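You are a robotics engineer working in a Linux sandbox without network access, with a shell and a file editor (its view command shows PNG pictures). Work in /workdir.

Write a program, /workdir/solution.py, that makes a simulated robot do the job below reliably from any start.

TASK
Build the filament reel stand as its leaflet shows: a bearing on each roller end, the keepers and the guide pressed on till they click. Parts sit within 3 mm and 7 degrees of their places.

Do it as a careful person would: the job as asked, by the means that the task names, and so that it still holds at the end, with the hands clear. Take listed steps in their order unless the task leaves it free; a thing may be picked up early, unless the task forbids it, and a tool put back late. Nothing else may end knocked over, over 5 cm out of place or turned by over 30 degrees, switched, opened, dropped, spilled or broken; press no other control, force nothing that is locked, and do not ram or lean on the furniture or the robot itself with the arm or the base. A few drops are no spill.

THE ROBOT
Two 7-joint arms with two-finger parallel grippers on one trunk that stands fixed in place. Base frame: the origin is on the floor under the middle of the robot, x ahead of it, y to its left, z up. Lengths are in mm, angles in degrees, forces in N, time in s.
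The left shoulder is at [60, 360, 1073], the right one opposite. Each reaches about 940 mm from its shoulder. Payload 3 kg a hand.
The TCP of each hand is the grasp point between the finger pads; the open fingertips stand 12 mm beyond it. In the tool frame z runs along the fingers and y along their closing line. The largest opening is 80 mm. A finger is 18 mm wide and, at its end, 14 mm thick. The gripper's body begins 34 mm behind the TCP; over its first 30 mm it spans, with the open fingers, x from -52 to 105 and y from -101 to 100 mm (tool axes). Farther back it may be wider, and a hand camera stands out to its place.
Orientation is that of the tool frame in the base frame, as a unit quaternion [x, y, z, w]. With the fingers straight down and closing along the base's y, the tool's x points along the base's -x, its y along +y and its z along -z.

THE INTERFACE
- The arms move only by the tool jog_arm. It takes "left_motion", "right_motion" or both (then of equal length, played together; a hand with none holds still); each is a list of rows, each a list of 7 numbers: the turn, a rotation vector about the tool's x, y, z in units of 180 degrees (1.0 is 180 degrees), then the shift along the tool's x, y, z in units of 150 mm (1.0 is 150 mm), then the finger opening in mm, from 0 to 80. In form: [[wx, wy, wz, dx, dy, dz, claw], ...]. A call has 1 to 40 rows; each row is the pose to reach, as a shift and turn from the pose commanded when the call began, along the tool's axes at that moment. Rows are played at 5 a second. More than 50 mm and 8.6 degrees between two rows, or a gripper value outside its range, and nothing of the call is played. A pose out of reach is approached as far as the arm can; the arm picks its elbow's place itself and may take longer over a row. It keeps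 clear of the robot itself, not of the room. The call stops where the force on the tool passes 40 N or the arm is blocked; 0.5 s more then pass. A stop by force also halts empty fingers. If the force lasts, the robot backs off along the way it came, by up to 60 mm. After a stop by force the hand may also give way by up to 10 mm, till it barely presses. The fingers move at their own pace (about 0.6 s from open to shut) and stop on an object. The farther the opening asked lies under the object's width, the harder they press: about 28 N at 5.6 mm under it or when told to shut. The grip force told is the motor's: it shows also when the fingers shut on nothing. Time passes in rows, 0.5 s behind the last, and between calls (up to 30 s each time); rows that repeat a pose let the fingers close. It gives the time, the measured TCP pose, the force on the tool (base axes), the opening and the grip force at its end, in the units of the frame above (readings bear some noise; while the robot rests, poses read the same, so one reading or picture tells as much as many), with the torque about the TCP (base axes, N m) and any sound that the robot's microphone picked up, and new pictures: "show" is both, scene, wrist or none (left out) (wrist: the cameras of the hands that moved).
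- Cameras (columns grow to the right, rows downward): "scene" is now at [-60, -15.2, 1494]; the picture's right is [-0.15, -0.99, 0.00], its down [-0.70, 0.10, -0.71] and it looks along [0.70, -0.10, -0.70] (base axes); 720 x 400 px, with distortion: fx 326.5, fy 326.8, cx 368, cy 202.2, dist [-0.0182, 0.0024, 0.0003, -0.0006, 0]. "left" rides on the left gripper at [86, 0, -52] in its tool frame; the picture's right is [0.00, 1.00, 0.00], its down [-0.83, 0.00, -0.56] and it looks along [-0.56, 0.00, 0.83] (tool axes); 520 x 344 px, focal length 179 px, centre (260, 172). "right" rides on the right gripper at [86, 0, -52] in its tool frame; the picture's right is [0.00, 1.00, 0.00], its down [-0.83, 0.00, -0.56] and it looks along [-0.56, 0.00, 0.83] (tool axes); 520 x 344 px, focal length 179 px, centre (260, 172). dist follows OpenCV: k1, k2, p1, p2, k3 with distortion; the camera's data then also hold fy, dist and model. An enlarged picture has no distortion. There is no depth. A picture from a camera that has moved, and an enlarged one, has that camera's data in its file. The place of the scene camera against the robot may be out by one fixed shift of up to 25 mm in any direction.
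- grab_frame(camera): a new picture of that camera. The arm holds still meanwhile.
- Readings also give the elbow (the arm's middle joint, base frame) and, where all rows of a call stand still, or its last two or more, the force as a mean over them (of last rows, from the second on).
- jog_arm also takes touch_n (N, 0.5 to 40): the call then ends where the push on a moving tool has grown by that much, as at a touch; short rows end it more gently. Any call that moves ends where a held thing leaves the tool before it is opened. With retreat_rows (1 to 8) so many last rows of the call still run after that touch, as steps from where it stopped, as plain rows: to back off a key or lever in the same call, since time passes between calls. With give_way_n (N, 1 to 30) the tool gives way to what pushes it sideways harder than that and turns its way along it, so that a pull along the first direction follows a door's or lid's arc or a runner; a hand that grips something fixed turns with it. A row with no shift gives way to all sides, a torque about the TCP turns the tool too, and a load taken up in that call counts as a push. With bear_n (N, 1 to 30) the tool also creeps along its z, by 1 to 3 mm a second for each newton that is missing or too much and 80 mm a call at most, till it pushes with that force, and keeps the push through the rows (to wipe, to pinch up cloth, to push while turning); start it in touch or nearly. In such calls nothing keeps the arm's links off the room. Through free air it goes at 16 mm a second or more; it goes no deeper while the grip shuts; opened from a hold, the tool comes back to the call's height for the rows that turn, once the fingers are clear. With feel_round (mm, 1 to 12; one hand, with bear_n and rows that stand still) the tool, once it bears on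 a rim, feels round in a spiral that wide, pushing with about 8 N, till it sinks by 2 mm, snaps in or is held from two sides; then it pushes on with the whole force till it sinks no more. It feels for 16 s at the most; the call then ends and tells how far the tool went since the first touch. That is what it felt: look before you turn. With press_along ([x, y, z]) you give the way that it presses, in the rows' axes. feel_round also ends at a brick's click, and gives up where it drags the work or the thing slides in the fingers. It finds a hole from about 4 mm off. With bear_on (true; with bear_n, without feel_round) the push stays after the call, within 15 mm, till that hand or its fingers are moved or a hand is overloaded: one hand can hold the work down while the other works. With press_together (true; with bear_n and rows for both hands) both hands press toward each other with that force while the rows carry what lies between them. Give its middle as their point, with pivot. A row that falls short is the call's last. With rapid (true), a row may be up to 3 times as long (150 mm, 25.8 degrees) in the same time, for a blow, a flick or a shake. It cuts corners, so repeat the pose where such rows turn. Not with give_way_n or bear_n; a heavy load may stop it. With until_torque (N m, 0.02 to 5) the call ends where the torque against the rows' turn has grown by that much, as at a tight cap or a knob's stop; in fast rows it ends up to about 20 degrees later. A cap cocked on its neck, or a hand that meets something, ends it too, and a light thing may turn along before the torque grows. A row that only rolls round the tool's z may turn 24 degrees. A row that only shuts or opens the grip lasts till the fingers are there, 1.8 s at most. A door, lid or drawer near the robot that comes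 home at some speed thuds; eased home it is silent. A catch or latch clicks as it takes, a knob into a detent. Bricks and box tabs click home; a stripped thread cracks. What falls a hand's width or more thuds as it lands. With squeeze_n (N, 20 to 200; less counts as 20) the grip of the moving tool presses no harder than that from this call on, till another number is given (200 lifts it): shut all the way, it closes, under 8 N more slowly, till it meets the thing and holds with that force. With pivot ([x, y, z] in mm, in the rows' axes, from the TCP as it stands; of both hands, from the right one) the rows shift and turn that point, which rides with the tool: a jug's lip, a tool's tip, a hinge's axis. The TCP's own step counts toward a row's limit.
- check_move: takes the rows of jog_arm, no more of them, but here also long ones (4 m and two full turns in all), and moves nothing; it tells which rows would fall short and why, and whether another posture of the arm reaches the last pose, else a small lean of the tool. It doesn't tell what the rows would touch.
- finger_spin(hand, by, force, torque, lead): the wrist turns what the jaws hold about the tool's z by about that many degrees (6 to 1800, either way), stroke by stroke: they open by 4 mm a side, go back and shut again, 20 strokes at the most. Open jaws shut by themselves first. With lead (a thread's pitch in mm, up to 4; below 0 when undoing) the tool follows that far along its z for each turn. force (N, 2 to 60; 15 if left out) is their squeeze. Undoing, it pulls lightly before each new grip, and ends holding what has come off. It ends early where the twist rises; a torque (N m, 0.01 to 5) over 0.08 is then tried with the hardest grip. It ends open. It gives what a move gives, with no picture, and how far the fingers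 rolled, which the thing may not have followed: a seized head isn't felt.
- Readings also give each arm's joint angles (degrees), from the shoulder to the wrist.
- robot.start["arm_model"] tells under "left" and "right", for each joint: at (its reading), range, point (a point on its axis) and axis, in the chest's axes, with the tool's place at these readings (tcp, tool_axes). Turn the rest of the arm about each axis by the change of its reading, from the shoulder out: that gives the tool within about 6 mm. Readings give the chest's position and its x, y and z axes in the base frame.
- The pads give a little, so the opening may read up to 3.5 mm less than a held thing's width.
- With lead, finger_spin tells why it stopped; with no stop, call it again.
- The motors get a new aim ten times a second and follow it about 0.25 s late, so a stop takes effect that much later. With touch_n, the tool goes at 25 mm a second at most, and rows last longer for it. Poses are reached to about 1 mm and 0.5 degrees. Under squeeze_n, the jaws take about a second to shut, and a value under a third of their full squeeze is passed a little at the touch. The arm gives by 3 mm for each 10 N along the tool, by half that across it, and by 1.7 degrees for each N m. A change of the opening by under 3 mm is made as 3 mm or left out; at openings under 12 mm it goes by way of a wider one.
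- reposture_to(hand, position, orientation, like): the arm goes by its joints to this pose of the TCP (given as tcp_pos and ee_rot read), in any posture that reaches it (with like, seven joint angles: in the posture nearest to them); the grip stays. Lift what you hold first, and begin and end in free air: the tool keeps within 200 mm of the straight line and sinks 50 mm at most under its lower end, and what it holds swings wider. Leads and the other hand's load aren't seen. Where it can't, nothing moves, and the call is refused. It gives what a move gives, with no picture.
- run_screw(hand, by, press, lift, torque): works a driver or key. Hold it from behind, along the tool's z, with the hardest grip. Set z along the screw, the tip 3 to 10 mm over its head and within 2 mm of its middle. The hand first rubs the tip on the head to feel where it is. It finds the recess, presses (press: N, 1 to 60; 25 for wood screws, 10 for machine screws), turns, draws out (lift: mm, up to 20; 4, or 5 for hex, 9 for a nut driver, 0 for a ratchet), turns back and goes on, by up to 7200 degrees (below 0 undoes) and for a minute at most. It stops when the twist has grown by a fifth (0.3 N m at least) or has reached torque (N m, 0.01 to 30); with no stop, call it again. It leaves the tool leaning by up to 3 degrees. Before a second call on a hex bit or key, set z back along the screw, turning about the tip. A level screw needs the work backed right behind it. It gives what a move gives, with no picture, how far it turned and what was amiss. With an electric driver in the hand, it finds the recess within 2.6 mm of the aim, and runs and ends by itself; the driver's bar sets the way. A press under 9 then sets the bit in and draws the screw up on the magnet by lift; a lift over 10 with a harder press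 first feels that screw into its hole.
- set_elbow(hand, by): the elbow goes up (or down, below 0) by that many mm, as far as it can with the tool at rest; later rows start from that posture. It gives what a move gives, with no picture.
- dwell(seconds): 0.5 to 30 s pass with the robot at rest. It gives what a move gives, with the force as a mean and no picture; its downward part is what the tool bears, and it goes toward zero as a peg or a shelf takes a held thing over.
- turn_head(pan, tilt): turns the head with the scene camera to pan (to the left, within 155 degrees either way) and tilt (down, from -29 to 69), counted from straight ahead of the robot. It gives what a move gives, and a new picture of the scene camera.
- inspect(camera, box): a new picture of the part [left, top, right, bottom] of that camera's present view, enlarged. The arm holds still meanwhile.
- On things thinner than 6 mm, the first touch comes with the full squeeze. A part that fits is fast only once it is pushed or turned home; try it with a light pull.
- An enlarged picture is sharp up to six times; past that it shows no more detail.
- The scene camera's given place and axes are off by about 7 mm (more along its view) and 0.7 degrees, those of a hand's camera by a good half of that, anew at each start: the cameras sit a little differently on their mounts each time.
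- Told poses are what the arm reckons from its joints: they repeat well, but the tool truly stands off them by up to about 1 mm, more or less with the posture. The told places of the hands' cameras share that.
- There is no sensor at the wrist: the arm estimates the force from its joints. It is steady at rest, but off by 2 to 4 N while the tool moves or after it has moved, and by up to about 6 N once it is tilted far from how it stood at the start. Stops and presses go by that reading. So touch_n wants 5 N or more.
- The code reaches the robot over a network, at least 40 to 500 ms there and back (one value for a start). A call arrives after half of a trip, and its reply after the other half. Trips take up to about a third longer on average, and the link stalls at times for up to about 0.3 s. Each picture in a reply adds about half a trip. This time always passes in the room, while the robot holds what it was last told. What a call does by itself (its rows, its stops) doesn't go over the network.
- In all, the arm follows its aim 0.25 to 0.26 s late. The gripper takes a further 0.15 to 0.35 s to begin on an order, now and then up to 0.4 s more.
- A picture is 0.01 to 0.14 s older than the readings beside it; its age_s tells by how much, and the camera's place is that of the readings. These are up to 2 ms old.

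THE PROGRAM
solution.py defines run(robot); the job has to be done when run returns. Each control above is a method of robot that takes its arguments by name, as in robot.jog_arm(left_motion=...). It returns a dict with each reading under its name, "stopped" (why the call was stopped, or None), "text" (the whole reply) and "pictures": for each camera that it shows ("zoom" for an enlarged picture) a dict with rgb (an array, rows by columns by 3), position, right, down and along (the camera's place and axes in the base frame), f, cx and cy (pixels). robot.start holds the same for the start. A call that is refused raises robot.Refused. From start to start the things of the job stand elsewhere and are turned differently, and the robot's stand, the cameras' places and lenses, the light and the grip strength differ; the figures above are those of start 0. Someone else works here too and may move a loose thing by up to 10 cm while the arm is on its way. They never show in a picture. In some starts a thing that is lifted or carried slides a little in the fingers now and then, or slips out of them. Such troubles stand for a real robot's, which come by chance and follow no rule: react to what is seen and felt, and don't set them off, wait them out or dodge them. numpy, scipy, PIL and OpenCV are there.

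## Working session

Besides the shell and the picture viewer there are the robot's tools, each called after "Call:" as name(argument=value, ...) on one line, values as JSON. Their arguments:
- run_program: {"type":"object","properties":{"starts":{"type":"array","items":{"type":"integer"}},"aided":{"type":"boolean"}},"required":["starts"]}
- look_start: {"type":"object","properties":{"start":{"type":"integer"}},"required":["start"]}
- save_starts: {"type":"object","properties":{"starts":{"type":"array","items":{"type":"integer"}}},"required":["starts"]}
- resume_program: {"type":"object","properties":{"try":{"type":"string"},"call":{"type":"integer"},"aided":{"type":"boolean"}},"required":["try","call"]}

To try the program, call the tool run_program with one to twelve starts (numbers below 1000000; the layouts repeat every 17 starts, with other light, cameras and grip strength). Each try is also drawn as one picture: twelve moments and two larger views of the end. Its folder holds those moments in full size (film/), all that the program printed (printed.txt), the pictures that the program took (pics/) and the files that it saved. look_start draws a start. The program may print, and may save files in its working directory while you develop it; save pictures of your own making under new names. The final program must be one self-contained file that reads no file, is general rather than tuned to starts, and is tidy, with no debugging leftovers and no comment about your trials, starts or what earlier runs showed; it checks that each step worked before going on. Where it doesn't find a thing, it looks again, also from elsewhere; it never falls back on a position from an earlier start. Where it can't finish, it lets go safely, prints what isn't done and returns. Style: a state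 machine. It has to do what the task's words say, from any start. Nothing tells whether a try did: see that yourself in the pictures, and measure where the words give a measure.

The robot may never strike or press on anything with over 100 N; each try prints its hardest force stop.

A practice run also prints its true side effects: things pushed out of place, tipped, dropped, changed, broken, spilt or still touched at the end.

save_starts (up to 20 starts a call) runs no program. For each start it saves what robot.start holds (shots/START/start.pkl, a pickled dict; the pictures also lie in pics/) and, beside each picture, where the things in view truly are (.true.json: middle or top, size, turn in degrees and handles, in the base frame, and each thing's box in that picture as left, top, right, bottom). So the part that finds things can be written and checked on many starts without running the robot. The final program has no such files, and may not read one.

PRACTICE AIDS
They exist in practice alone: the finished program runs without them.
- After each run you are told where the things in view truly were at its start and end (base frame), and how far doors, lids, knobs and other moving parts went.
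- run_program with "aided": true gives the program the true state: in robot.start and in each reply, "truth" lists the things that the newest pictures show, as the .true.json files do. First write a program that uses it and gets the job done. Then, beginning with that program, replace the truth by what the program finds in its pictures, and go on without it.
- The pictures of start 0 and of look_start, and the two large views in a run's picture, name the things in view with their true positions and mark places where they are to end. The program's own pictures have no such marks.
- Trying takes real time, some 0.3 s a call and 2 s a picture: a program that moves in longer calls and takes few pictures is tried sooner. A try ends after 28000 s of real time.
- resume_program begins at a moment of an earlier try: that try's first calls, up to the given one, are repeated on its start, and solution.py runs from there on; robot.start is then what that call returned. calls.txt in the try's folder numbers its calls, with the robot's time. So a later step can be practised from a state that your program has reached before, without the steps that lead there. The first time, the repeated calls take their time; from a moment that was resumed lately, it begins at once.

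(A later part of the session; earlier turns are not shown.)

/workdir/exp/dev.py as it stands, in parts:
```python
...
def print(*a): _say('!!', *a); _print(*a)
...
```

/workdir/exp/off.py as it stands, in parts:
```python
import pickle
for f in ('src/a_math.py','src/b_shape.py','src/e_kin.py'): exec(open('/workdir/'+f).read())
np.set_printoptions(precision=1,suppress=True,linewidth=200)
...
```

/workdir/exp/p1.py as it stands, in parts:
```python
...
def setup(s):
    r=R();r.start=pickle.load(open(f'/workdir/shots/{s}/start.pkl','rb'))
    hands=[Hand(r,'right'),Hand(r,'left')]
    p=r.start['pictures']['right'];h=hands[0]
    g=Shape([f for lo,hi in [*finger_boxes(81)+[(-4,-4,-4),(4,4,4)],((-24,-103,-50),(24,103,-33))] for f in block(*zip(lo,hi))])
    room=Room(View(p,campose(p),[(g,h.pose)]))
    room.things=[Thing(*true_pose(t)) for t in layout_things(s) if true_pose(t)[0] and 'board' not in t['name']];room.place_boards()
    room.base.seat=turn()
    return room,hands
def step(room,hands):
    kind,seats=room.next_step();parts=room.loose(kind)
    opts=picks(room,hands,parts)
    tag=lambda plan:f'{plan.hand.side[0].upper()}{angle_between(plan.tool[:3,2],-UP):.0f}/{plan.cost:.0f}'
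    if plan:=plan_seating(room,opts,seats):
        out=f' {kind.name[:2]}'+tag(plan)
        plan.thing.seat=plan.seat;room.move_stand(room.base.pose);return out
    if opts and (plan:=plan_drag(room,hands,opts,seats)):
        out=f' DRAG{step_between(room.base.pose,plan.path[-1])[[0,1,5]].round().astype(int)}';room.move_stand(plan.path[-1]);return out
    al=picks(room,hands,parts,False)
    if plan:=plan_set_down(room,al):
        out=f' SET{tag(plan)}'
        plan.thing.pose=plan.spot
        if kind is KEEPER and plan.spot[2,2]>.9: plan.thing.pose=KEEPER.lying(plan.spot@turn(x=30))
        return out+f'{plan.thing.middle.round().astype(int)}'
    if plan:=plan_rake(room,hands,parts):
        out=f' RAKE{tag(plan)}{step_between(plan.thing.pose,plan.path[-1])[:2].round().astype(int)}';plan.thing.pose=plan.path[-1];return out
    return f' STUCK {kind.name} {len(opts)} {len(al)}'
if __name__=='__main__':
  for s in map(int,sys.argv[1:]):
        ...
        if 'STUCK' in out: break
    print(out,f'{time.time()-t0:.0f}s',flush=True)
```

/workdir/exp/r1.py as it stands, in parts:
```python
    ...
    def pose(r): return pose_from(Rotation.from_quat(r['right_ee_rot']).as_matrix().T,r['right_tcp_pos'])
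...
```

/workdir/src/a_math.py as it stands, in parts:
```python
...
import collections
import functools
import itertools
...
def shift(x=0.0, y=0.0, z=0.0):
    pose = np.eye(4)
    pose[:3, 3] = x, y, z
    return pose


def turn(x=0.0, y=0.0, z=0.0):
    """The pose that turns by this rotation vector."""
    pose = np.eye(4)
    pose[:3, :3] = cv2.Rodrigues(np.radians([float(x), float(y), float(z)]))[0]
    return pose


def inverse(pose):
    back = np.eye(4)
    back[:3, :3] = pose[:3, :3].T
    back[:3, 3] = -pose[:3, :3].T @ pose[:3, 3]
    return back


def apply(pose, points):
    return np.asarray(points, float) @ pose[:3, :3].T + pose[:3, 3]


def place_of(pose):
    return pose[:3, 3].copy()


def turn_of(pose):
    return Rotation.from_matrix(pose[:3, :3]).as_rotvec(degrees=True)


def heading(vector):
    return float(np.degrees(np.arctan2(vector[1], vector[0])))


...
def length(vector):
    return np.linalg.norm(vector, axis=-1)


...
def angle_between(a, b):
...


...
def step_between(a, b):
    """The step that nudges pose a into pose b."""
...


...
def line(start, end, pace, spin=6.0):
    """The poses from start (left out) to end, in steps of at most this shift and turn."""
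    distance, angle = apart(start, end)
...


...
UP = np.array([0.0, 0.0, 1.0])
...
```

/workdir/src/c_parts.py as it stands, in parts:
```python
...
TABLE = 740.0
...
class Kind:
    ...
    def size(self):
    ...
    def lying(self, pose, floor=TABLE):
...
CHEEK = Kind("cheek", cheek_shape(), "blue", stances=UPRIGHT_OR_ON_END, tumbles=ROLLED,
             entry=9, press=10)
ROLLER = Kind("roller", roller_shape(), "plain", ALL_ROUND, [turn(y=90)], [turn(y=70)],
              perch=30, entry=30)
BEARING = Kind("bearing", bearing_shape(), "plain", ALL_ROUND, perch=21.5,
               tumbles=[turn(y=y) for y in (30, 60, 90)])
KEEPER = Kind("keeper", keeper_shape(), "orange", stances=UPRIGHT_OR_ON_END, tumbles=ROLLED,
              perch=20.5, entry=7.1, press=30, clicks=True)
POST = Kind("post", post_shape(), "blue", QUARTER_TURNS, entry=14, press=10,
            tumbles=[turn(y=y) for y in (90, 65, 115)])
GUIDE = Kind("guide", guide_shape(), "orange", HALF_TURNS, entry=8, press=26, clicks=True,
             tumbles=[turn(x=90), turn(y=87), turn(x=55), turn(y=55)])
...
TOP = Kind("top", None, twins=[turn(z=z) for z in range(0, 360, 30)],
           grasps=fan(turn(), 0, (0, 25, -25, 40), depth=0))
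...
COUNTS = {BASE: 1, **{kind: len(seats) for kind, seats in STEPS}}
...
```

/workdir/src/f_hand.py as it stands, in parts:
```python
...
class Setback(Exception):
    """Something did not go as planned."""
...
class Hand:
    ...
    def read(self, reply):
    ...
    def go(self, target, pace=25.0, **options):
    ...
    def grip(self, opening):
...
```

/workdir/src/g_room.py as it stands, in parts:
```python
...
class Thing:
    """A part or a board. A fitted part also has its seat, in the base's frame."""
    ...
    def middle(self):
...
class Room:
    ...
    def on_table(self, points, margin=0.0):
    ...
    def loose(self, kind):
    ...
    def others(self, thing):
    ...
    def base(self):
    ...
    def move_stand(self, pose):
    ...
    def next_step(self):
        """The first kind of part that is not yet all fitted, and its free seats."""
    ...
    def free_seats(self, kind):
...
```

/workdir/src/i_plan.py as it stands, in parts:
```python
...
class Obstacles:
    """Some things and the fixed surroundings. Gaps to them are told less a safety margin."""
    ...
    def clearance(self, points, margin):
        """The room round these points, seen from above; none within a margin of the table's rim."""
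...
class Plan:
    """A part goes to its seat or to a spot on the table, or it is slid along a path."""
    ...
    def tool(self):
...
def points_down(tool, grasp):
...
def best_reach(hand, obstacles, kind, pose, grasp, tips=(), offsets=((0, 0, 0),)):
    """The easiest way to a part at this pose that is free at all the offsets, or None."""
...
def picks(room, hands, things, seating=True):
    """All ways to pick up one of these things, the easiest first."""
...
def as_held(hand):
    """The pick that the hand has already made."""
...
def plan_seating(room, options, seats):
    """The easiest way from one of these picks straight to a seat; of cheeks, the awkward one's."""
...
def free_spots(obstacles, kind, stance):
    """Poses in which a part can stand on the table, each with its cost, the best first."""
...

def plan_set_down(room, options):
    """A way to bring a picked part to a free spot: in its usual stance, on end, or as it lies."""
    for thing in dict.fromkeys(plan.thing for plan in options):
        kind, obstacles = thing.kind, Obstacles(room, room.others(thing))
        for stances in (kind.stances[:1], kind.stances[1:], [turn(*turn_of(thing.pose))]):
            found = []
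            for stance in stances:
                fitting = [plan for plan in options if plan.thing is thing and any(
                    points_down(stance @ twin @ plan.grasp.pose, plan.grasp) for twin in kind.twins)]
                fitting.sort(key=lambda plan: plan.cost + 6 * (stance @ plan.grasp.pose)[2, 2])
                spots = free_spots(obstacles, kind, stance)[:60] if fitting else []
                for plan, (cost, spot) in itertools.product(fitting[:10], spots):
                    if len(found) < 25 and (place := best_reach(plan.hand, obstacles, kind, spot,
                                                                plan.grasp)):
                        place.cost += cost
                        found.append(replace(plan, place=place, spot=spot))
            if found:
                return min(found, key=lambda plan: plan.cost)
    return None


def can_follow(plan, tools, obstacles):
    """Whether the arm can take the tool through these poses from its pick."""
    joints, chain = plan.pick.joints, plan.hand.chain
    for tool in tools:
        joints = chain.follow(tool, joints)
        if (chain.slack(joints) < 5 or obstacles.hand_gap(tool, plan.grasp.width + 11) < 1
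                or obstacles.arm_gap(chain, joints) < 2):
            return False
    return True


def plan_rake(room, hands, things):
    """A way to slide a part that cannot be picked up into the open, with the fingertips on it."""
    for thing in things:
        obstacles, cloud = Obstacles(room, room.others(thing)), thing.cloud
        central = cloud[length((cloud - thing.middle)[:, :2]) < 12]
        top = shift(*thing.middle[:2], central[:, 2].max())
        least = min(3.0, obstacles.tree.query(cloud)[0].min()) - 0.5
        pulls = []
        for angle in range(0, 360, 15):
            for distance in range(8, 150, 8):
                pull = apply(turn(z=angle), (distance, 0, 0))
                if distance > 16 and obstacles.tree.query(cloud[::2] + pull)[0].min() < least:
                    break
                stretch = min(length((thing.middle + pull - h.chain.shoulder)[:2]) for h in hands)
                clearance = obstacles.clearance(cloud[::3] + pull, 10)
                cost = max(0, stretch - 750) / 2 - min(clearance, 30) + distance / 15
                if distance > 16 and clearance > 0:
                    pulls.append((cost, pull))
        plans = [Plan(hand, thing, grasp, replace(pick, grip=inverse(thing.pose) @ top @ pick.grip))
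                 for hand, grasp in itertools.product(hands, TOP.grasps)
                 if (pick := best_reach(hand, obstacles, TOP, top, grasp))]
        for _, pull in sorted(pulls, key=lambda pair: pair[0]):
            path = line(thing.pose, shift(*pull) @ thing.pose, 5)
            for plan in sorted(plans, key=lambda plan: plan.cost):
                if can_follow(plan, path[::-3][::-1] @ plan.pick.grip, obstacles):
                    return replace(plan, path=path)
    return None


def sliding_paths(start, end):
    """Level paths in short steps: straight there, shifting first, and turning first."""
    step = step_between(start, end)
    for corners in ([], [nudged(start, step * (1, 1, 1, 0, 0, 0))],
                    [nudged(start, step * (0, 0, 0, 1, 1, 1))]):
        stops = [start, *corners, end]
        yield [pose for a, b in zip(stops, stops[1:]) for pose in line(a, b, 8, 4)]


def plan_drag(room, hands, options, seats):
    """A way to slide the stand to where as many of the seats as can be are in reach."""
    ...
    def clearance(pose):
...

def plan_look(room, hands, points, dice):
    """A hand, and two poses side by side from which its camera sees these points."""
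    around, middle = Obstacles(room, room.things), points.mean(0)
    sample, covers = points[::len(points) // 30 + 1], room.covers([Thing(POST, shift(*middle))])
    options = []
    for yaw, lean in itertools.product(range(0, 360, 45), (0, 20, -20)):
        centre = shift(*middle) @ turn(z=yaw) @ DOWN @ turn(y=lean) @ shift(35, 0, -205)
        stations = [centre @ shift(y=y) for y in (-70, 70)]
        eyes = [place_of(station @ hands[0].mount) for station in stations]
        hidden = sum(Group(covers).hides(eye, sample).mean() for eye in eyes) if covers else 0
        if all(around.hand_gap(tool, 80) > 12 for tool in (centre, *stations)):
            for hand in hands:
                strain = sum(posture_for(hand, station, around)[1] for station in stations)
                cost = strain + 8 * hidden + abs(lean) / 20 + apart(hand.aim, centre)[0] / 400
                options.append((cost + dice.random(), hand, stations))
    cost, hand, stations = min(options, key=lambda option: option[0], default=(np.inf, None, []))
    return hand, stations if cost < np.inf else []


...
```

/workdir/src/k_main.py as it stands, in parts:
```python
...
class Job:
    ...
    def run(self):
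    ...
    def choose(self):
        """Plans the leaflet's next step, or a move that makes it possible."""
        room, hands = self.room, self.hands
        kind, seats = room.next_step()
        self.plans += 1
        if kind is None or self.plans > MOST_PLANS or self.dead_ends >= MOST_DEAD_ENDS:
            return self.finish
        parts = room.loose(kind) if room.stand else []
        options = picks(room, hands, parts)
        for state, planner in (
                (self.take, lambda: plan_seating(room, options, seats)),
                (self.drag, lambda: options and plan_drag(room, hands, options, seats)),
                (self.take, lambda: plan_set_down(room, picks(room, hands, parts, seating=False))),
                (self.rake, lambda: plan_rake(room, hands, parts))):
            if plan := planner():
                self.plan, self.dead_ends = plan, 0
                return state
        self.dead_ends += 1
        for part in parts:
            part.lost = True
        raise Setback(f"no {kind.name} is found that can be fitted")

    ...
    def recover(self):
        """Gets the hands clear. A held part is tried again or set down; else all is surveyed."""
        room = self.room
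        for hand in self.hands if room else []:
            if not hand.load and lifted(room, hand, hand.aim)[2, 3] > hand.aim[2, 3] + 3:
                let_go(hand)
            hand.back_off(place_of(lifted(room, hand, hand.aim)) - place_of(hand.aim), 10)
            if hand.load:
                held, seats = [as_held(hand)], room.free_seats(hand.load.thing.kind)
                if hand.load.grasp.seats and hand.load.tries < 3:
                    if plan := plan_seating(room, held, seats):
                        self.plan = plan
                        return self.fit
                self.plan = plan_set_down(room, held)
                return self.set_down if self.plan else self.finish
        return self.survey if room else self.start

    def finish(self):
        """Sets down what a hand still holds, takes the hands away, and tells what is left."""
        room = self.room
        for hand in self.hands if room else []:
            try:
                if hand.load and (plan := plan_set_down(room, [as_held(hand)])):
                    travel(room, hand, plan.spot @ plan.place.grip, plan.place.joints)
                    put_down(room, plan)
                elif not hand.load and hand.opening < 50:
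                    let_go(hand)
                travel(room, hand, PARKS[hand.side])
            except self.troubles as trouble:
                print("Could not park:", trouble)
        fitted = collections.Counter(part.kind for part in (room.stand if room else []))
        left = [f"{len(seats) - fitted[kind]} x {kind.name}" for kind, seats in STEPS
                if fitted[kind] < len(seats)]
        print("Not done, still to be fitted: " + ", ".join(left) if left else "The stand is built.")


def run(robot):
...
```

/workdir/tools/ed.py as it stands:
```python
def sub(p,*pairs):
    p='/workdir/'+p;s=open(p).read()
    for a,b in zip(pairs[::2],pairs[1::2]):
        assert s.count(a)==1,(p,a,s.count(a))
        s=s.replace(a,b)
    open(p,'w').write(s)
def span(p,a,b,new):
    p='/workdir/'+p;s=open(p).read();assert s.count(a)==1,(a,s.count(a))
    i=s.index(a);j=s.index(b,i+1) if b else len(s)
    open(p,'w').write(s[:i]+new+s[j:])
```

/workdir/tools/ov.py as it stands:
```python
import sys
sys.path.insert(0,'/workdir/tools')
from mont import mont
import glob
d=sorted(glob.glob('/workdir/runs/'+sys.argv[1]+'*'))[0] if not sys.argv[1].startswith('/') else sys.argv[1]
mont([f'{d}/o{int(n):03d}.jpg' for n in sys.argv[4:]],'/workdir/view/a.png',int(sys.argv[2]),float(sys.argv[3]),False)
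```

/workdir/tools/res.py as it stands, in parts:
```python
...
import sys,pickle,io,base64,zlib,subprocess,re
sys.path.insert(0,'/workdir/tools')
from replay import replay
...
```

```bash
cd /workdir && cat > /tmp/e.py <<'EOF'
import sys; sys.path.insert(0,'/workdir/tools')
from ed import *
sub('exp/p1.py','''    room.things=[Thing''','''    room.front,room.right=520,(-625 if s==5 else -525);vars(room).update(pickle.load(open('/workdir/exp/rooms.pkl','rb')).get(s,{}))
    room.things=[Thing''',"if __name__=='__main__':","if 'p1.py' in sys.argv[0]:")
EOF
python /tmp/e.py; cat > exp/p2.py <<'EOF'
"""p2.py kind n layouts... : random drops, offline"""
exec(open('/workdir/exp/p1.py').read())
import copy
kind=globals()[sys.argv[1].upper()];N=int(sys.argv[2])
LIES={CHEEK:[turn(x=90),turn(x=-90)],KEEPER:[turn(x=30),turn(x=90),turn(x=-90),turn(x=180)],BEARING:[turn()],ROLLER:[turn(z=90)@turn(y=90)],POST:[turn(y=90)],GUIDE:[turn(x=90),turn(y=87),turn()]}
for s in map(int,sys.argv[3:]):
    room,hands=setup(s)
    while room.next_step()[0] is not kind: step(room,hands)
    saved=[(t,t.pose,t.seat) for t in room.things]
    for i in range(N):
        rng=np.random.default_rng(100*s+i)
        for t,p,se in saved: t.pose,t.seat=p,se
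        for _ in range(i%COUNTS[kind]):
            n=len(room.stand)
            while len(room.stand)==n: step(room,hands)
        parts=room.loose(kind);plan=plan_seating(room,picks(room,hands,parts),room.next_step()[1]);th=plan.thing if plan else parts[0]
        ob=Obstacles(room,room.others(th));p0=th.pose;m0=th.middle;big=length(kind.size)>100
        for k in range(999):
            P=turn(z=heading(p0[:3,0])+rng.normal()*(10+k/5 if big else 200))@LIES[kind][rng.integers(len(LIES[kind]))]@shift(*-kind.shape.middle)
            P=shift(*m0[:2]+rng.normal(size=2)*(25+k/3))@P
            boards=[b for b in room.things if not b.kind.colour and (abs(apply(inverse(b.pose)@P,kind.shape.middle)[:2])<b.kind.shape.high[:2]).all()]
            th.pose=kind.lying(P,TABLE+10*bool(boards))
            c=th.cloud;pts=ob.points[(ob.points[:,2]>c[:,2].min()+1)&(ob.points[:,2]<TABLE+40)]
            if cKDTree(pts[:,:2]).query(c[:,:2])[0].min()>3 and room.on_table(c,0).all(): break
        out=f'{s}.{i} {th.middle.round().astype(int)} {heading(th.pose[:3,0]):.0f}:';t0=time.time()
        for it in range(9):
            if room.next_step()[0] is not kind: break
            out+=step(room,hands)
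            if 'STUCK' in out: break
        else: out+=' LOOP'
        print(out.replace('[ ','[').replace('  ',' '),f'{time.time()-t0:.0f}s',flush=True)
EOF
(python exp/p1.py 7 14 8 15 16 3 > /tmp/a.txt 2>&1; timeout 500 python exp/p2.py cheek 2 0 1 2 3 4 5 6 >> /tmp/a.txt 2>&1 ) & timeout 560 python exp/p2.py cheek 2 7 8 9 10 11 12 13 14 15 16 > /tmp/b.txt 2>&1; wait; cat /tmp/a.txt /tmp/b.txt
```

```text
7 (957): chR17/4 chR0/0 roL0/0 roL10/3 beR55/3 beR55/5 DRAG[-34 -30  50] beL55/4 beL55/4 keR0/0 keR0/0 poR20/2 guR30/5 10s
14 (967): chR17/4 chR0/0 roL0/0 DRAG[  -9   15 -107] roL0/0 beL55/3 beR55/4 beL60/5 DRAG[ 0 18  0] beR60/5 keR0/0 keR0/1 DRAG[   0  -18 -180] poR40/10 guR10/1 13s
8 (917): chR17/4 chR0/0 roL0/0 roL20/3 beR55/4 beR55/4 beL55/4 beL55/4 keR0/0 keR0/1 poR20/2 guR10/1 7s
15 (942): chR26/8 chR0/0 roL0/0 roR25/8 beR55/4 beR55/4 beL60/4 DRAG[ -5 -25   5] beL55/6 keR0/1 SETR42/7[ 650 -295  744] keR20/8 poR10/1 guR30/5 10s
16 (897): chR20/5 chR0/0 roL0/0 DRAG[-4 28 62] roL20/3 beR55/4 beR55/4 beL55/4 DRAG[  0 -36   0] beL60/4 keR0/0 keR0/1 poR10/1 guR30/5 12s
3 (952): chR26/5 chR0/0 roL0/0 roR20/4 beR55/4 beR55/5 DRAG[  10   15 -126] beR55/4 beR50/5 keR0/0 keR0/0 poR10/2 guR0/2 10s
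0.0 [815 -96 746] -103: chR0/0 SETR30/6[670 -245 820] chR70/6 2s
0.1 [663 -265 746] 2: SETR20/8[730 -220 820] chL60/6 2s
1.0 [853 -89 746] -101: chR0/0 RAKER25/2[-25 -93] RAKER25/2[-6 23] RAKER25/2[ 0 -24] RAKER0/2[0 24] RAKER25/2[ 0 -24] RAKER0/2[0 24] RAKER25/2[ 0 -24] RAKER0/2[0 24] LOOP 5s
1.1 [650 -252 746] -18: SETR20/5[670 -245 820] chR70/4 1s
2.0 [860 -116 746] -104: chR0/0 SETR40/8[650 -245 820] chR50/8 2s
2.1 [697 -253 746] 6: SETR30/7[650 -245 820] chR50/8 1s
3.0 [877 -160 746] -115: chR0/0 SETR40/7[730 -70 820] chR70/5 2s
3.1 [602 -357 746] 11: SETR30/6[730 -70 820] SETR40/6[730 -70 820] SETR40/6[730 -70 820] SETR40/6[730 -70 820] SETR40/6[730 -70 820] SETR40/6[730 -70 820] SETR40/6[730 -70 820] SETR40/6[730 -70 820] SETR40/6[730 -70 820] LOOP 8s
4.0 [867 -80 746] -122: chR0/0 SETR40/6[670 -220 820] chL70/5 2s
4.1 [739 -282 746] 1: SETR30/6[670 -220 820] chR70/4 1s
5.0 [863 -220 746] -103: chR0/0 SETR40/9[570 -95 820] chL70/4 2s
5.1 [730 -356 746] -3: SETR20/7[570 -95 820] chR70/4 1s
6.0 [807 -119 746] -82: chR0/0 SETR20/7[670 -220 820] chR70/5 2s
6.1 [654 -252 746] 8: SETR20/5[670 -220 820] chR70/6 1s
7.0 [875 -132 746] -79: chR0/0 RAKER25/3[-68 -118] SETR30/6[630 -220 820] chL60/5 2s
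7.1 [740 -265 746] 3: SETR20/6[670 -220 820] chR50/11 1s
8.0 [834 -64 746] -60: chR0/0 SETL40/7[670  5 820] chR60/4 2s
8.1 [724 -260 746] -33: SETR20/5[650  5 820] DRAG[ -1 -34 -176] chL70/4 5s
9.0 [765 -46 746] -88: chR0/0 RAKER0/0[ 0 -32] SETR30/8[670 -245 820] chL70/5 2s
9.1 [760 -240 746] 2: SETR20/5[690 -245 820] chR70/5 1s
10.0 [883 -40 746] -99: chR0/0 STUCK cheek 0 0 2s
10.1 [698 -261 746] 15: SETR0/6[690 -245 746] SETR20/5[670  5 820] DRAG[13 -24 153] chL60/6 4s
11.0 [875 -116 746] -90: chR0/0 RAKER25/4[-52 -90] SETR20/6[670 30 820] chR70/6 3s
11.1 [615 -224 746] -9: SETL30/5[670 -220 820] chR70/4 1s
12.0 [809 -51 746] -94: chR0/0 RAKER25/2[ 33 -124] RAKER25/2[-21 -12] SETR30/8[590 -95 820] chR50/8 2s
12.1 [678 -295 746] -9: RAKER0/0[-12 21] SETR20/5[590 -120 820] chR70/5 1s
13.0 [865 -106 746] -94: chR0/0 RAKER25/3[-17 -62] SETR30/8[690 -220 820] chR70/8 2s
13.1 [714 -237 746] -11: SETR20/6[690 -220 820] chR70/5 1s
14.0 [834 -107 746] -88: chR0/0 RAKER25/2[-21 -12] SETR30/7[710 30 820] SETR40/7[710 30 820] SETR40/7[710 30 820] SETR40/7[710 30 820] SETR40/7[710 30 820] SETR40/7[710 30 820] SETR40/7[710 30 820] LOOP 7s
14.1 [701 -262 746] 1: SETR30/8[590 -220 820] chR70/4 1s
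15.0 [907 -1 746] -97: chR0/0 STUCK cheek 0 0 1s
15.1 [702 -308 746] 20: SETR20/5[670 -245 820] chR70/5 1s
16.0 [867 -110 746] -110: chR0/0 SETR40/8[690 30 820] SETR40/6[690 30 820] SETR40/6[690 30 820] SETR40/6[690 30 820] SETR40/6[690 30 820] SETR40/6[690 30 820] SETR40/6[690 30 820] SETR40/6[690 30 820] LOOP 8s
16.1 [652 -257 746] 3: SETR20/7[590 -220 820] chR70/4 1s
```

```bash
cd /workdir && cat > /tmp/e.py <<'EOF'
import sys; sys.path.insert(0,'/workdir/tools')
from ed import *
span('src/i_plan.py','def plan_set_down(','def can_follow','''def set_downs(room, options, stance):
    """Ways to stand the part of these picks on a free spot in this stance."""
    kind, obstacles = options[0].thing.kind, Obstacles(room, room.others(options[0].thing))
    options = [plan for plan in options
               if any(points_down(stance @ twin @ plan.grasp.pose, plan.grasp) for twin in kind.twins)]
    options.sort(key=lambda plan: plan.cost + 6 * (stance @ plan.grasp.pose)[2, 2])
    for plan, (cost, spot) in itertools.product(options[:10],
                                                options and free_spots(obstacles, kind, stance)[:60]):
        if place := best_reach(plan.hand, obstacles, kind, spot, plan.grasp):
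            yield replace(plan, place=replace(place, cost=place.cost + cost), spot=spot)


def imagined(room, thing, pose):
    """A copy of the room with the thing at this pose, and the thing's copy."""
    room, moved = copy.copy(room), Thing(thing.kind, pose)
    room.things = room.others(thing) + [moved]
    return room, moved


def plan_set_down(room, hands, options, must_serve=False):
    """A way to bring a picked part to a free spot: in its usual stance, on end, or as it lies.

    The best spots are those that serve: from them the part can go straight to a seat.
    """
    def cost_to_seat(plan):
        then, moved = imagined(room, plan.thing, plan.spot)
        onward = plan_seating(then, picks(then, hands, [moved]), room.free_seats(moved.kind))
        return plan.cost + (onward.cost if onward else 100)

    for thing in dict.fromkeys(plan.thing for plan in options):
        own, stances = [plan for plan in options if plan.thing is thing], thing.kind.stances
        for group in (stances[:1], stances[1:], [turn(*turn_of(thing.pose))]):
            plans = [plan for stance in group
                     for plan in itertools.islice(set_downs(room, own, stance), 24)]
            rated = [(cost_to_seat(plan), plan) for plan in sorted(plans, key=lambda p: p.cost)[:14]]
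            cost, plan = min(rated, key=lambda pair: pair[0], default=(np.inf, None))
            if plan and (cost < 100 or not must_serve):
                return plan
    return None


''')
span('src/i_plan.py','def plan_rake(','def sliding_paths','''def plan_rake(room, hands, thing):
    """A way to slide a part to where it can be picked up, with the fingertips on its top."""
    obstacles, cloud, shape = Obstacles(room, room.others(thing)), thing.cloud, thing.kind.shape
    least, pulls, plans = min(3.0, obstacles.tree.query(cloud)[0].min()) - 0.5, [], []
    for angle in range(0, 360, 15):
        for distance in range(20, 200, 10):
            pull = apply(turn(z=angle), (distance, 0, 0))
            if obstacles.tree.query(cloud[::2] + pull)[0].min() < least:
                break
            stretch = min(length((thing.middle + pull - hand.chain.shoulder)[:2]) for hand in hands)
            if (clearance := obstacles.clearance(cloud[::3] + pull, 10)) > 0:
                pulls.append((max(0, stretch - 750) / 4 - min(clearance, 30) + distance / 15, pull))
    for along in (0, -0.2, 0.2, -0.45, 0.45):
        point = apply(thing.pose, shape.middle + (along * thing.kind.size[0], 0, 0))
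        top = shift(*point[:2], cloud[length((cloud - point)[:, :2]) < 12, 2].max())
        for hand, grasp in itertools.product(hands, TOP.grasps):
            if pick := best_reach(hand, obstacles, TOP, top, grasp):
                pick.grip, pick.cost = inverse(thing.pose) @ top @ pick.grip, pick.cost + 3 * abs(along)
                plans.append(Plan(hand, thing, grasp, pick))
    plans.sort(key=lambda plan: plan.cost)
    for _, pull in sorted(pulls, key=lambda pair: pair[0])[:50]:
        path = line(thing.pose, shift(*pull) @ thing.pose, 15)
        then, moved = imagined(room, thing, path[-1])
        plan = next((p for p in plans if can_follow(p, path @ p.pick.grip, obstacles)), None)
        if plan and (least < 2 or picks(then, hands, [moved], seating=False)):
            return replace(plan, path=path)
    return None


''')
sub('src/a_math.py','import functools','import copy\nimport functools')
sub('src/k_main.py','''        options = picks(room, hands, parts)
        for state, planner in (
                (self.take, lambda: plan_seating(room, options, seats)),
                (self.drag, lambda: options and plan_drag(room, hands, options, seats)),
                (self.take, lambda: plan_set_down(room, picks(room, hands, parts, seating=False))),
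                (self.rake, lambda: plan_rake(room, hands, parts))):
            if plan := planner():
                self.plan, self.dead_ends = plan, 0
                return state
''','''        if plan := next(filter(None, plans_for(room, self.hands, parts, seats)), None):
            self.plan, self.dead_ends = plan, 0
            return self.take if not plan.path else self.rake if plan.thing in parts else self.drag
''','''        room, hands = self.room, self.hands
        kind, seats''','''        room = self.room
        kind, seats''','plan_set_down(room, held)','plan_set_down(room, self.hands, held)','plan_set_down(room, [as_held(hand)])','plan_set_down(room, [], [as_held(hand)])')
sub('src/i_plan.py','def plan_look(','''def plans_for(room, hands, parts, seats):
    """Plans that get one of these parts on toward a seat, the most direct first; some are None."""
    options = picks(room, hands, parts)
    yield plan_seating(room, options, seats)
    any_options = picks(room, hands, parts, seating=False)
    if options and not parts[0].kind.is_round:
        yield plan_set_down(room, hands, any_options, must_serve=True)
    if options:
        yield plan_drag(room, hands, options, seats)
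    yield plan_set_down(room, hands, any_options)
    for part in parts:
        yield plan_rake(room, hands, part)


def plan_look(''')
span('exp/p1.py','def step(',"if 'p1.py'",'''def step(room,hands):
    kind,seats=room.next_step();parts=room.loose(kind)
    plan=next(filter(None,plans_for(room,hands,parts,seats)),None)
    if not plan: return f' STUCK {kind.name}'
    tag=f'{plan.hand.side[0].upper()}{angle_between(plan.tool[:3,2],-UP):.0f}/{plan.cost:.0f}'
    if plan.seat is not None:
        plan.thing.seat=plan.seat;room.move_stand(room.base.pose);return f' {kind.name[:2]}'+tag
    if plan.spot is not None:
        plan.thing.pose=plan.spot
        if kind is KEEPER and plan.spot[2,2]>.9 and plan.spot[2,3]<755: plan.thing.pose=KEEPER.lying(plan.spot@turn(x=30))
        return f' SET{tag}{plan.thing.middle.round().astype(int)}'
    if plan.thing in parts:
        out=f' RAKE{tag}{step_between(plan.thing.pose,plan.path[-1])[:2].round().astype(int)}';plan.thing.pose=plan.path[-1];return out
    out=f' DRAG{step_between(room.base.pose,plan.path[-1])[[0,1,5]].round().astype(int)}';room.move_stand(plan.path[-1]);return out
''')
EOF
python /tmp/e.py
cat > exp/drop.py <<'EOF'

# development only: lets go of parts on purpose, to practise the recoveries
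def butter(job, drops, until=None):
    """drops: {kind name: [(lift, roll, share of the way) or None for each pick]}"""
    fit, choose = job.fit, job.choose
    def fit_():
        plan = job.plan; hand = plan.hand; todo = drops.get(plan.thing.kind.name)
        d = todo.pop(0) if todo and not hand.load.tries else None
        if not d: return fit()
        lift, roll, share = d
        hand.go(shift(z=lift) @ hand.aim)
        to = share * (place_of(job.room.base.pose @ plan.seat) - place_of(hand.aim)) * (1, 1, 0)
        if roll or share: hand.go(shift(*to) @ hand.aim @ turn(x=roll))
        thing = hand.load.thing; hand.grip(60); thing.lost = True; hand.grip(0)
        raise Setback(f'(test drop {thing.kind.name} {np.round(d, 1)})')
    def choose_():
        return job.finish if until is not None and job.room.next_step()[0] is until else choose()
    fit_.__name__, choose_.__name__ = 'fit', 'choose'
    job.fit, job.choose = fit_, choose_
EOF
cat > /tmp/x.py <<'EOF'
def go_on(job):
    butter(job, dict(cheek=[(45, 14, 0), (55, 25, 0)]), ROLLER); job.run()
EOF
tools/b.sh exp/dev.py exp/drop.py /tmp/x.py
```

```text
(no output)
```

Call:
run_program(starts=[7,9])

```text
start 7: the program ran to its end; ended at 257 s after 157 calls; force stops 0; side effects: none; picture: runs/028_start7/film.png
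truly, at the start (base frame, mm): reel stand base middle [677.0, -79.0, 751.0], turned -50.0 degrees; side cheek middle [859.0, -159.0, 764.0], turned -79.0 degrees; side cheek middle [724.0, -272.0, 764.0], turned -5.0 degrees; reel roller middle [755.0, 177.0, 770.0], turned -97.0 degrees; black-sealed bearing middle [589.0, 195.0, 761.0], turned -97.0 degrees; black-sealed bearing middle [581.0, 131.0, 761.0], turned -97.0 degrees; reel roller middle [746.0, 108.0, 770.0], turned -97.0 degrees; black-sealed bearing middle [643.0, 188.0, 761.0], turned -97.0 degrees; black-sealed bearing middle [635.0, 124.0, 761.0], turned -97.0 degrees; guide post middle [874.0, -391.0, 767.0], turned -108.0 degrees; bearing keeper middle [677.0, -326.0, 761.0], turned -5.0 degrees; bearing keeper middle [673.0, -374.0, 761.0], turned -5.0 degrees; filament guide middle [782.0, -493.0, 754.0], turned 72.0 degrees; keeper board middle [674.0, -352.0, 750.0], turned -95.0 degrees; roller parts board middle [689.0, 150.0, 752.0], turned -97.0 degrees
truly, at the end (base frame, mm): reel stand base middle [677.0, -79.0, 751.0], turned -51.0 degrees; side cheek middle [703.0, -35.0, 772.0], turned -51.0 degrees; side cheek middle [629.0, -97.0, 772.0], turned 129.0 degrees; reel roller middle [755.0, 177.0, 770.0], turned -97.0 degrees; black-sealed bearing middle [589.0, 195.0, 761.0], turned -97.0 degrees; black-sealed bearing middle [581.0, 131.0, 761.0], turned -97.0 degrees; reel roller middle [746.0, 108.0, 770.0], turned -97.0 degrees; black-sealed bearing middle [643.0, 188.0, 761.0], turned -97.0 degrees; black-sealed bearing middle [635.0, 124.0, 761.0], turned -97.0 degrees; guide post middle [874.0, -391.0, 767.0], turned -108.0 degrees; bearing keeper middle [677.0, -326.0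, 761.0], turned -5.0 degrees; bearing keeper middle [673.0, -374.0, 761.0], turned -5.0 degrees; filament guide middle [782.0, -493.0, 754.0], turned 72.0 degrees; keeper board middle [674.0, -352.0, 750.0], turned -95.0 degrees
Setback: (test drop cheek [45 14  0])
Setback: (test drop cheek [55 25  0])
Setback: no cheek is found that can be fitted
Not done, still to be fitted: 2 x roller, 4 x bearing, 2 x keeper, 1 x post, 1 x guide
real 313s cpu 52s

start 9: the program ran to its end; ended at 803 s after 405 calls; force stops 0; side effects: none; picture: runs/028_start9/film.png
truly, at the start (base frame, mm): reel stand base middle [649.0, -92.0, 751.0], turned -89.0 degrees; side cheek middle [750.0, -59.0, 764.0], turned -87.0 degrees; side cheek middle [738.0, -257.0, 764.0], turned -6.0 degrees; reel roller middle [812.0, 161.0, 770.0], turned -91.0 degrees; black-sealed bearing middle [645.0, 160.0, 761.0], turned -91.0 degrees; black-sealed bearing middle [644.0, 96.0, 761.0], turned -91.0 degrees; reel roller middle [811.0, 91.0, 770.0], turned -91.0 degrees; black-sealed bearing middle [700.0, 159.0, 761.0], turned -91.0 degrees; black-sealed bearing middle [699.0, 95.0, 761.0], turned -91.0 degrees; guide post middle [554.0, -118.0, 767.0], turned -154.0 degrees; bearing keeper middle [665.0, -325.0, 761.0], turned 7.0 degrees; bearing keeper middle [671.0, -372.0, 761.0], turned 7.0 degrees; filament guide middle [797.0, -196.0, 754.0], turned -74.0 degrees; keeper board middle [668.0, -350.0, 750.0], turned -83.0 degrees; roller parts board middle [750.0, 126.0, 752.0], turned -91.0 degrees
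truly, at the end (base frame, mm): reel stand base middle [649.0, -91.0, 751.0], turned -89.0 degrees; side cheek middle [697.0, -74.0, 771.0], turned -90.0 degrees; side cheek middle [601.0, -75.0, 772.0], turned 91.0 degrees; reel roller middle [812.0, 161.0, 770.0], turned -91.0 degrees; black-sealed bearing middle [645.0, 160.0, 761.0], turned -91.0 degrees; black-sealed bearing middle [644.0, 96.0, 761.0], turned -91.0 degrees; reel roller middle [811.0, 91.0, 770.0], turned -91.0 degrees; black-sealed bearing middle [700.0, 159.0, 761.0], turned -91.0 degrees; black-sealed bearing middle [699.0, 95.0, 761.0], turned -91.0 degrees; guide post middle [554.0, -118.0, 767.0], turned -154.0 degrees; bearing keeper middle [665.0, -325.0, 761.0], turned 7.0 degrees; bearing keeper middle [671.0, -373.0, 761.0], turned 7.0 degrees; filament guide middle [797.0, -196.0, 754.0], turned -74.0 degrees; keeper board middle [668.0, -350.0, 750.0], turned -83.0 degrees
Setback: (test drop cheek [45 14  0])
Setback: (test drop cheek [55 25  0])
Setback: the fingers did not close well on the cheek
Setback: the fingers did not close well on the cheek
Setback: the fingers did not close well on the cheek
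Setback: the fingers did not close well on the cheek
Setback: the fingers did not close well on the cheek
Setback: the fingers did not close well on the cheek
Setback: the fingers did not close well on the cheek
Setback: the fingers did not close well on the cheek
Not done, still to be fitted: 2 x roller, 4 x bearing, 2 x keeper, 1 x post, 1 x guide
real 760s cpu 89s
```

```bash
cd /workdir && cat > tools/sh.sh <<'EOF'
#!/bin/sh
# sh.sh RUN from to : short log between calls
awk -v a=${2:-0} -v b=${3:-99999} '/^c[0-9]+ /{n=substr($1,2)+0} n>=a && n<=b' /workdir/runs/$1*/log.txt | grep -v '~' | grep -vE "${4:-^c[0-9]+ (stand|calibrate|== recover|== choose)}" | sed -E 's/ +/ /g; s/\[ /[/g; s/ m[0-9.]+ / /; s/( -?0\.){3,} ?\]/]/; s/([0-9]{3})\.[0-9]+/\1/g' | cut -c1-130
EOF
chmod +x tools/sh.sh; tools/sh.sh 028_start7 20; echo; tools/sh.sh 028_start9 20 130
```

```text
c20 spot bearing 1.68 0.77 [581 131 761 ] [-0. -0. 1.]
c20 spot bearing 0 0
c21 spot bearing 1.76 0.84 [589 195 761 ] [-0. -0. 1.]
c21 spot bearing 0 0
c22 spot bearing 1.73 0.82 [643 188 761 ] [-0. -0. 1.]
c22 == take cheek right at[858. -159. 775.] lean17 cost3.5 seat[0. 48. 8.] t7
c24 locate cheek #75 s0.76 at[858. -158 739] d[-0.34 0.59 -0. -0. -0. 0.03]
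c28 closed 11.6
c28 == fit t25
!! Setback: (test drop cheek [45 14 0])
c37 == survey t36
c45 spot cheek 1.79 0.81 [868 -155 763] [0. 0. 1.]
c45 == take cheek right at[869. -155. 775.] lean24 cost4.5 seat[0. 48. 8.] t45
c47 locate cheek #90 s0.79 at[869. -156 739] d[0.34 -1.58 0.01 -0. 0. 0.11]
c51 closed 11.5
c51 == fit t62
!! Setback: (test drop cheek [55 25 0])
c60 == survey t73
c68 spot cheek 1.86 0.87 [891 -149 746] [0. -1. -0.03]
c68 == take cheek right at[724. -273. 775.] lean0 cost0.1 seat[-0. -48. 8.] t84
c70 locate cheek #105 s0.71 at[723. -273 739] d[-0.97 -0.7 0.02 -0. 0. 0.08]
c74 closed 11.6
c74 == fit t96
c77 load cheek #106 s0.72 at[630. -97.2 819] d[-0.47 -0.08 -0.45 -0.05 0.07 -0.04]
c79 load cheek #108 s0.69 at[646 -83.9 770] d[0.04 -0.02 0. -0.03 0.05 -0.04]
c81 touch 0.41 782
c82 pressed 0 782 False
c86 sits cheek #111 s0.73 at[629 -98.3 748] d[0.21 -0.39 0.07 -0.39 0.26 0.03]
c86 == rake cheek right at[904. -221. 767.] lean25 cost5.7 to[793. -284. 746. -74. 61. -61.] t116
c89 locate cheek #112 s0.63 at[868 -153 746] d[0.79 0.24 -0.07 -0.07 -0.01 -0.1 ]
c95 == review t141
c100 spot cheek 1.8 0.82 [816 -278 746] [0. -1. -0.06]
!! Setback: no cheek is found that can be fitted
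c102 == survey t162
c109 spot cheek 1.78 0.79 [816 -278 745] [-0. -1. 0.]
c109 == take cheek right at[813. -279. 757.] lean20 cost5.4 to[670. -232. 820. -24. -88. -24.] t169
c111 locate cheek #140 s0.78 at[792 -282 745] d[-0.41 0.81 0.02 -0.03 0. 0.07]
c115 closed 39.5
c115 == set_down t192
c120 load cheek #141 s0.81 at[670 -232 865] d[1. -0.03 -0.44 -0.04 0.18 -0.03]
c123 stood -0.6
c126 == review t209
c132 spot cheek 1.68 0.73 [650 -219 819] [1. -0. 0.]
c132 == take cheek right at[641. -213. 820.] lean70 cost4.8 seat[0. 48. 8.] t216
c135 locate cheek #155 s0.84 at[670 -231 819] d[-0.93 -0.55 0. -0.09 0. -0.36]
c139 closed 11.8
c139 == fit t231
c144 load cheek #156 s0.69 at[703 -35.1 820] d[0.07 -0.06 0.58 0. 0.08 -0.09]
c146 load cheek #158 s0.73 at[684 -49.9 769] d[0.22 0.09 0. 0.01 0.15 -0.09]
c148 touch 0.12 784
c149 pressed 0 783 False
c153 sits cheek #161 s0.70 at[702 -35.4 748] d[0.07 0.23 -0.06 -0.16 0.08 -0.08]
c153 == finish t251
!! Not done, still to be fitted: 2 x roller, 4 x bearing, 2 x keeper, 1 x post, 1 x guide

c20 spot bearing 1.79 0.88 [699 94.41 761 ] [-0. -0. 1.]
c20 spot bearing 0 0
c21 spot bearing 1.78 0.87 [645 159 761] [-0. -0. 1.]
c21 spot bearing 0 0
c22 spot bearing 1.8 0.9 [700 158 761] [-0. -0. 1.]
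c22 == take cheek right at[751. -60. 775.] lean0 cost0.2 seat[0. 48. 8.] t9
c24 locate cheek #75 s0.83 at[749 -58.4 739] d[-1.25 1.39 0.02 0.01 -0.01 0.02]
c28 closed 11.6
c28 == fit t36
!! Setback: (test drop cheek [45 14 0])
c37 == survey t50
c44 spot cheek 1.82 0.84 [795 -56.88 746] [0. -1. -0.]
c44 == take cheek right at[738. -257. 775.] lean0 cost0.1 seat[0. 48. 8.] t60
c46 locate cheek #90 s0.75 at[736. -256 739] d[-1.58 0.62 0.02 -0. -0.01 0.02]
c50 closed 11.6
c50 == fit t78
!! Setback: (test drop cheek [55 25 0])
c59 == survey t93
c67 spot cheek 1.79 0.83 [736 -276 746] [-0. 1. 0.]
c67 == take cheek right at[772. -277. 757.] lean20 cost8.9 to[742. -240. 820. -91. 52. 91.] t106
c69 locate cheek #105 s0.91 at[739 -253 746] d[0.45 -0.09 0.07 -0.01 -0.07 0.03]
c73 closed 39.2
c73 == set_down t124
c80 load cheek #106 s0.77 at[740 -239 863] d[-0.29 0.08 0.08 -0. -0.33 0.2 ]
c83 stood -0.51
c86 == review t148
c93 spot cheek 1.75 0.77 [729 -220 820] [-1. 0. 0.]
c93 == take cheek right at[724. -210. 820.] lean70 cost4.7 seat[-0. -48. 8.] t160
c98 locate cheek #120 s0.86 at[742. -240 820] d[0.66 0.68 -0. -0. -0.11 -0.01]
c102 closed 11.6
c102 == fit t183
c107 load cheek #121 s0.77 at[600 -73.8 821] d[-0.9 0.01 0.23 -0.07 0.22 0.05]
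c109 load cheek #123 s0.73 at[622 -74.8 771. ] d[0.06 -0.03 -0.22 -0.04 -0.06 0.08]
c111 touch -0.14 782
c112 pressed 0 782 False
c116 sits cheek #126 s0.72 at[600 -73.7 748] d[-0.06 0.26 0.21 -0.03 0.01 0.13]
c116 == take cheek right at[792. -57. 758.] lean30 cost6.7 to[742. -240. 820. -47. -81. -47.] t207
c119 locate cheek #127 s0.91 at[771 -59.2 746] d[-0.6 -1. -0.04 0.04 0. 0.24]
c124 closed 0.0
!! Setback: the fingers did not close well on the cheek
c129 == survey t240
```

View /workdir/runs/028_start9/film.png

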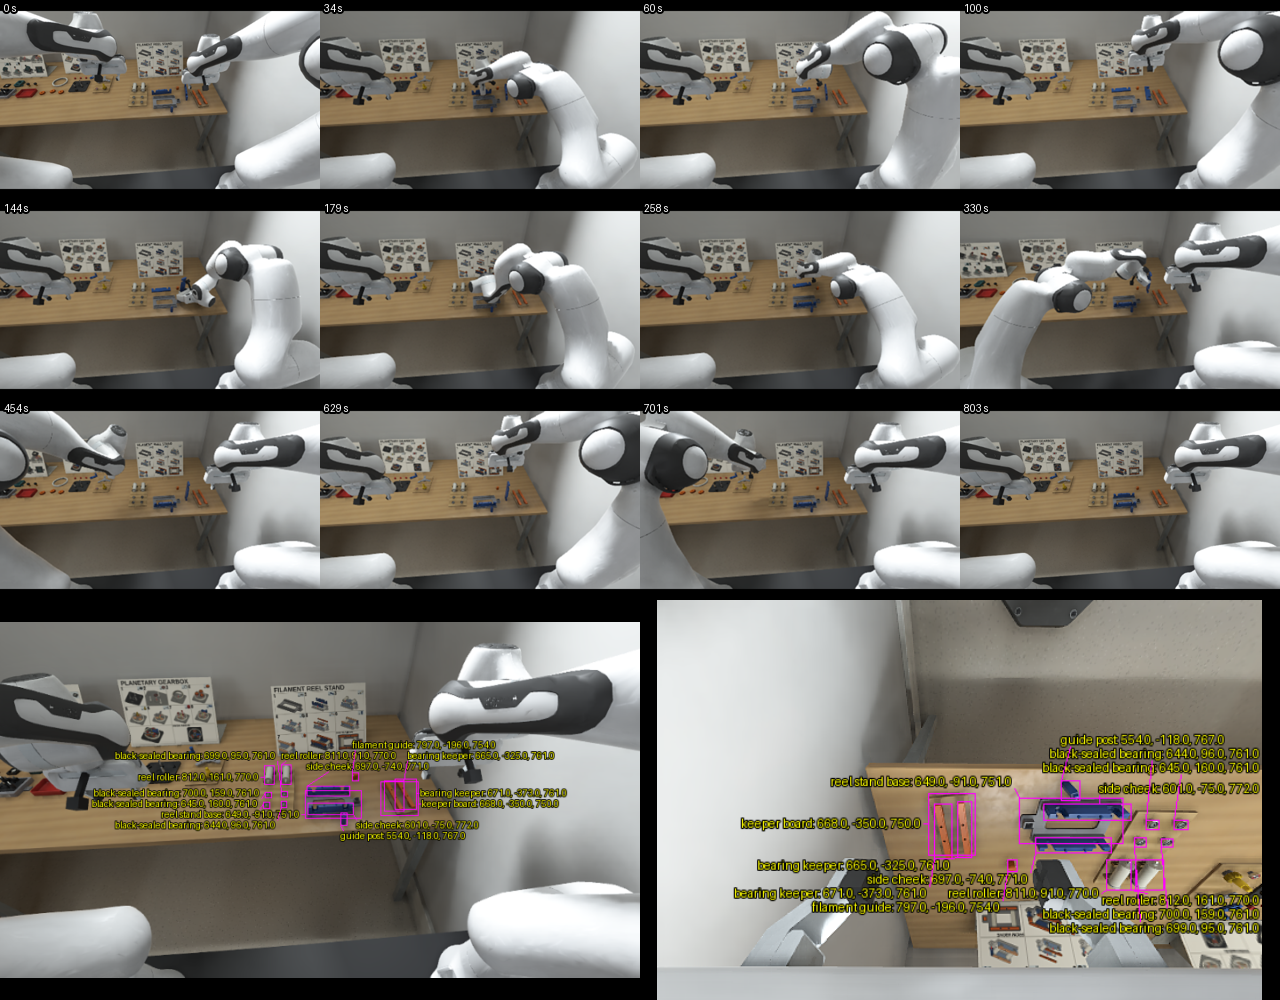

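```bash
cd /workdir && python tools/tape.py 028_start9 119 125 | cut -c1-230; tools/sh.sh 028_start9 129 400 | grep -E 'spot|take|closed|locate' | cut -c1-100; python tools/ov.py 028_start9 2 1 127 105
```

```text
119 inspect
120 jog_ r 1r [ 0.  0.  0.  0.  0.  0. 51.] {} [793.  -58.3 834.6] F [2.3 0.2 0.4] w 50.8 0.0 j [19 60 -3 63 40 56 82] 
121 jog_ r 4r [  0.1   0.   -0.2 -24.7  -0.9  44.4  51. ] {} [792.  -57.3 784.8] F [3.1 0.7 1.6] w 50.8 0.1 j [19 66 -2 60 40 53 81] 
122 jog_ r 6r [  0.    0.    0.  -13.    0.   22.5  51. ] {'touch_n': 11} [791.6 -57.2 757.7] F [1.5 1.7 0.6] w 50.8 0.1 j [18 70 -2 57 40 52 80] 
123 jog_ r 1r [0. 0. 0. 0. 0. 0. 0.] {} [791.6 -57.1 757.7] F [1.5 1.8 0.4] w 0.0 28.4 j [18 70 -2 57 40 52 80] 
124 jog_ r 3r [0. 0. 0. 0. 0. 0. 0.] {} [791.6 -57.1 757.7] F [1.4 1.8 0.7] w 0.0 28.2 j [18 70 -2 57 40 52 80] 
125 jog_ r 1r [ 0.  0.  0.  0.  0.  0. 11.] {} [791.6 -57.1 757.7] F [1.5 1.8 0.6] w 11.0 0.0 j [18 70 -2 57 40 52 80] 
c136 spot cheek 1.87 0.89 [860 -68.7 746] [0. -1. -0.01]
c138 locate cheek #142 s0.92 at[837 -71.6 746] d[0.33 0.47 -0.04 -0.03 -0. 0.16]
c149 spot cheek 1.82 0.83 [781 -69.27 746] [0. -1. 0.01]
c149 == take cheek left at[774. -35. 757.] lean40 cost6.5 to[694. -245. 820. -127. 0. 127.] t280
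c154 locate cheek #156 s0.91 at[758 -71.4 746] d[0.61 0.6 -0.03 -0.01 0. 0.11]
c158 closed 39.6
c180 spot cheek 1.72 0.79 [671 -246 820] [-1. -0. 0.]
c180 == take cheek left at[660. -246. 820.] lean70 cost4.9 seat[0. 48. 8.] t356
c189 locate cheek #171 s0.86 at[695 -244 820. ] d[0.46 2.07 0. 0.09 -0.01 0.17]
c194 closed 0.0
c208 spot cheek 1.84 0.86 [670 -246 819] [-1. -0. 0.]
c208 == take cheek left at[659. -247. 820.] lean60 cost5.4 seat[0. 48. 8.] t411
c218 locate cheek #186 s0.86 at[695 -244 819] d[1.2 2.04 0. 0.1 -0.02 -0.23]
c223 closed 0.0
c237 spot cheek 1.53 0.58 [670 -246 817] [-1. 0.01 0.01]
c237 == take cheek left at[659. -247. 818.] lean60 cost5.6 seat[0. 48. 8.] t467
c248 locate cheek #201 s0.67 at[698 -246 817] d[4.64 -0.23 -0.02 0.06 -0.01 0.31]
c253 closed 0.0
c267 spot cheek 1.85 0.88 [671 -244 819] [-1. 0. -0.]
c267 == take cheek left at[660. -245. 854.] lean70 cost6.4 seat[0. 48. 8.] t528
c276 locate cheek #216 s0.87 at[695 -244 819] d[0.41 0.17 0. 0.11 -0.02 -0.08]
c281 closed 0.0
c295 spot cheek 1.77 0.84 [671 -246 820] [-1. -0. 0.]
c295 == take cheek left at[660. -246. 855.] lean60 cost6.8 seat[0. 48. 8.] t582
c305 locate cheek #231 s0.87 at[695 -244 820] d[0.47 1.95 -0.01 0.08 -0.03 -0.11]
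c310 closed 0.0
c324 spot cheek 1.72 0.8 [669 -245 820 ] [-1. 0. -0.]
c324 == take cheek left at[658. -245. 820.] lean70 cost6.8 seat[0. 48. 8.] t638
c333 locate cheek #238 s0.84 at[695 -244 820] d[1.76 1.13 -0. 0.09 -0.02 0.11]
c338 closed 0.0
c352 spot cheek 1.81 0.84 [671 -244 819] [-1. 0. 0.]
c352 == take cheek left at[660. -245. 853.] lean60 cost7.3 seat[0. 48. 8.] t690
c362 locate cheek #248 s0.77 at[695 -245 819] d[0.32 -0.52 0.04 0.01 -0.09 -0.12]
c367 closed 0.0
c381 spot cheek 1.82 0.84 [670 -246 820] [-1. -0. 0.]
c381 == take cheek right at[659. -246. 854.] lean70 cost7.4 seat[0. 48. 8.] t746
c385 locate cheek #263 s0.68 at[697. -246 820] d[2.73 0.03 0.06 0.05 -0.03 0.04]
c389 closed 11.6
```

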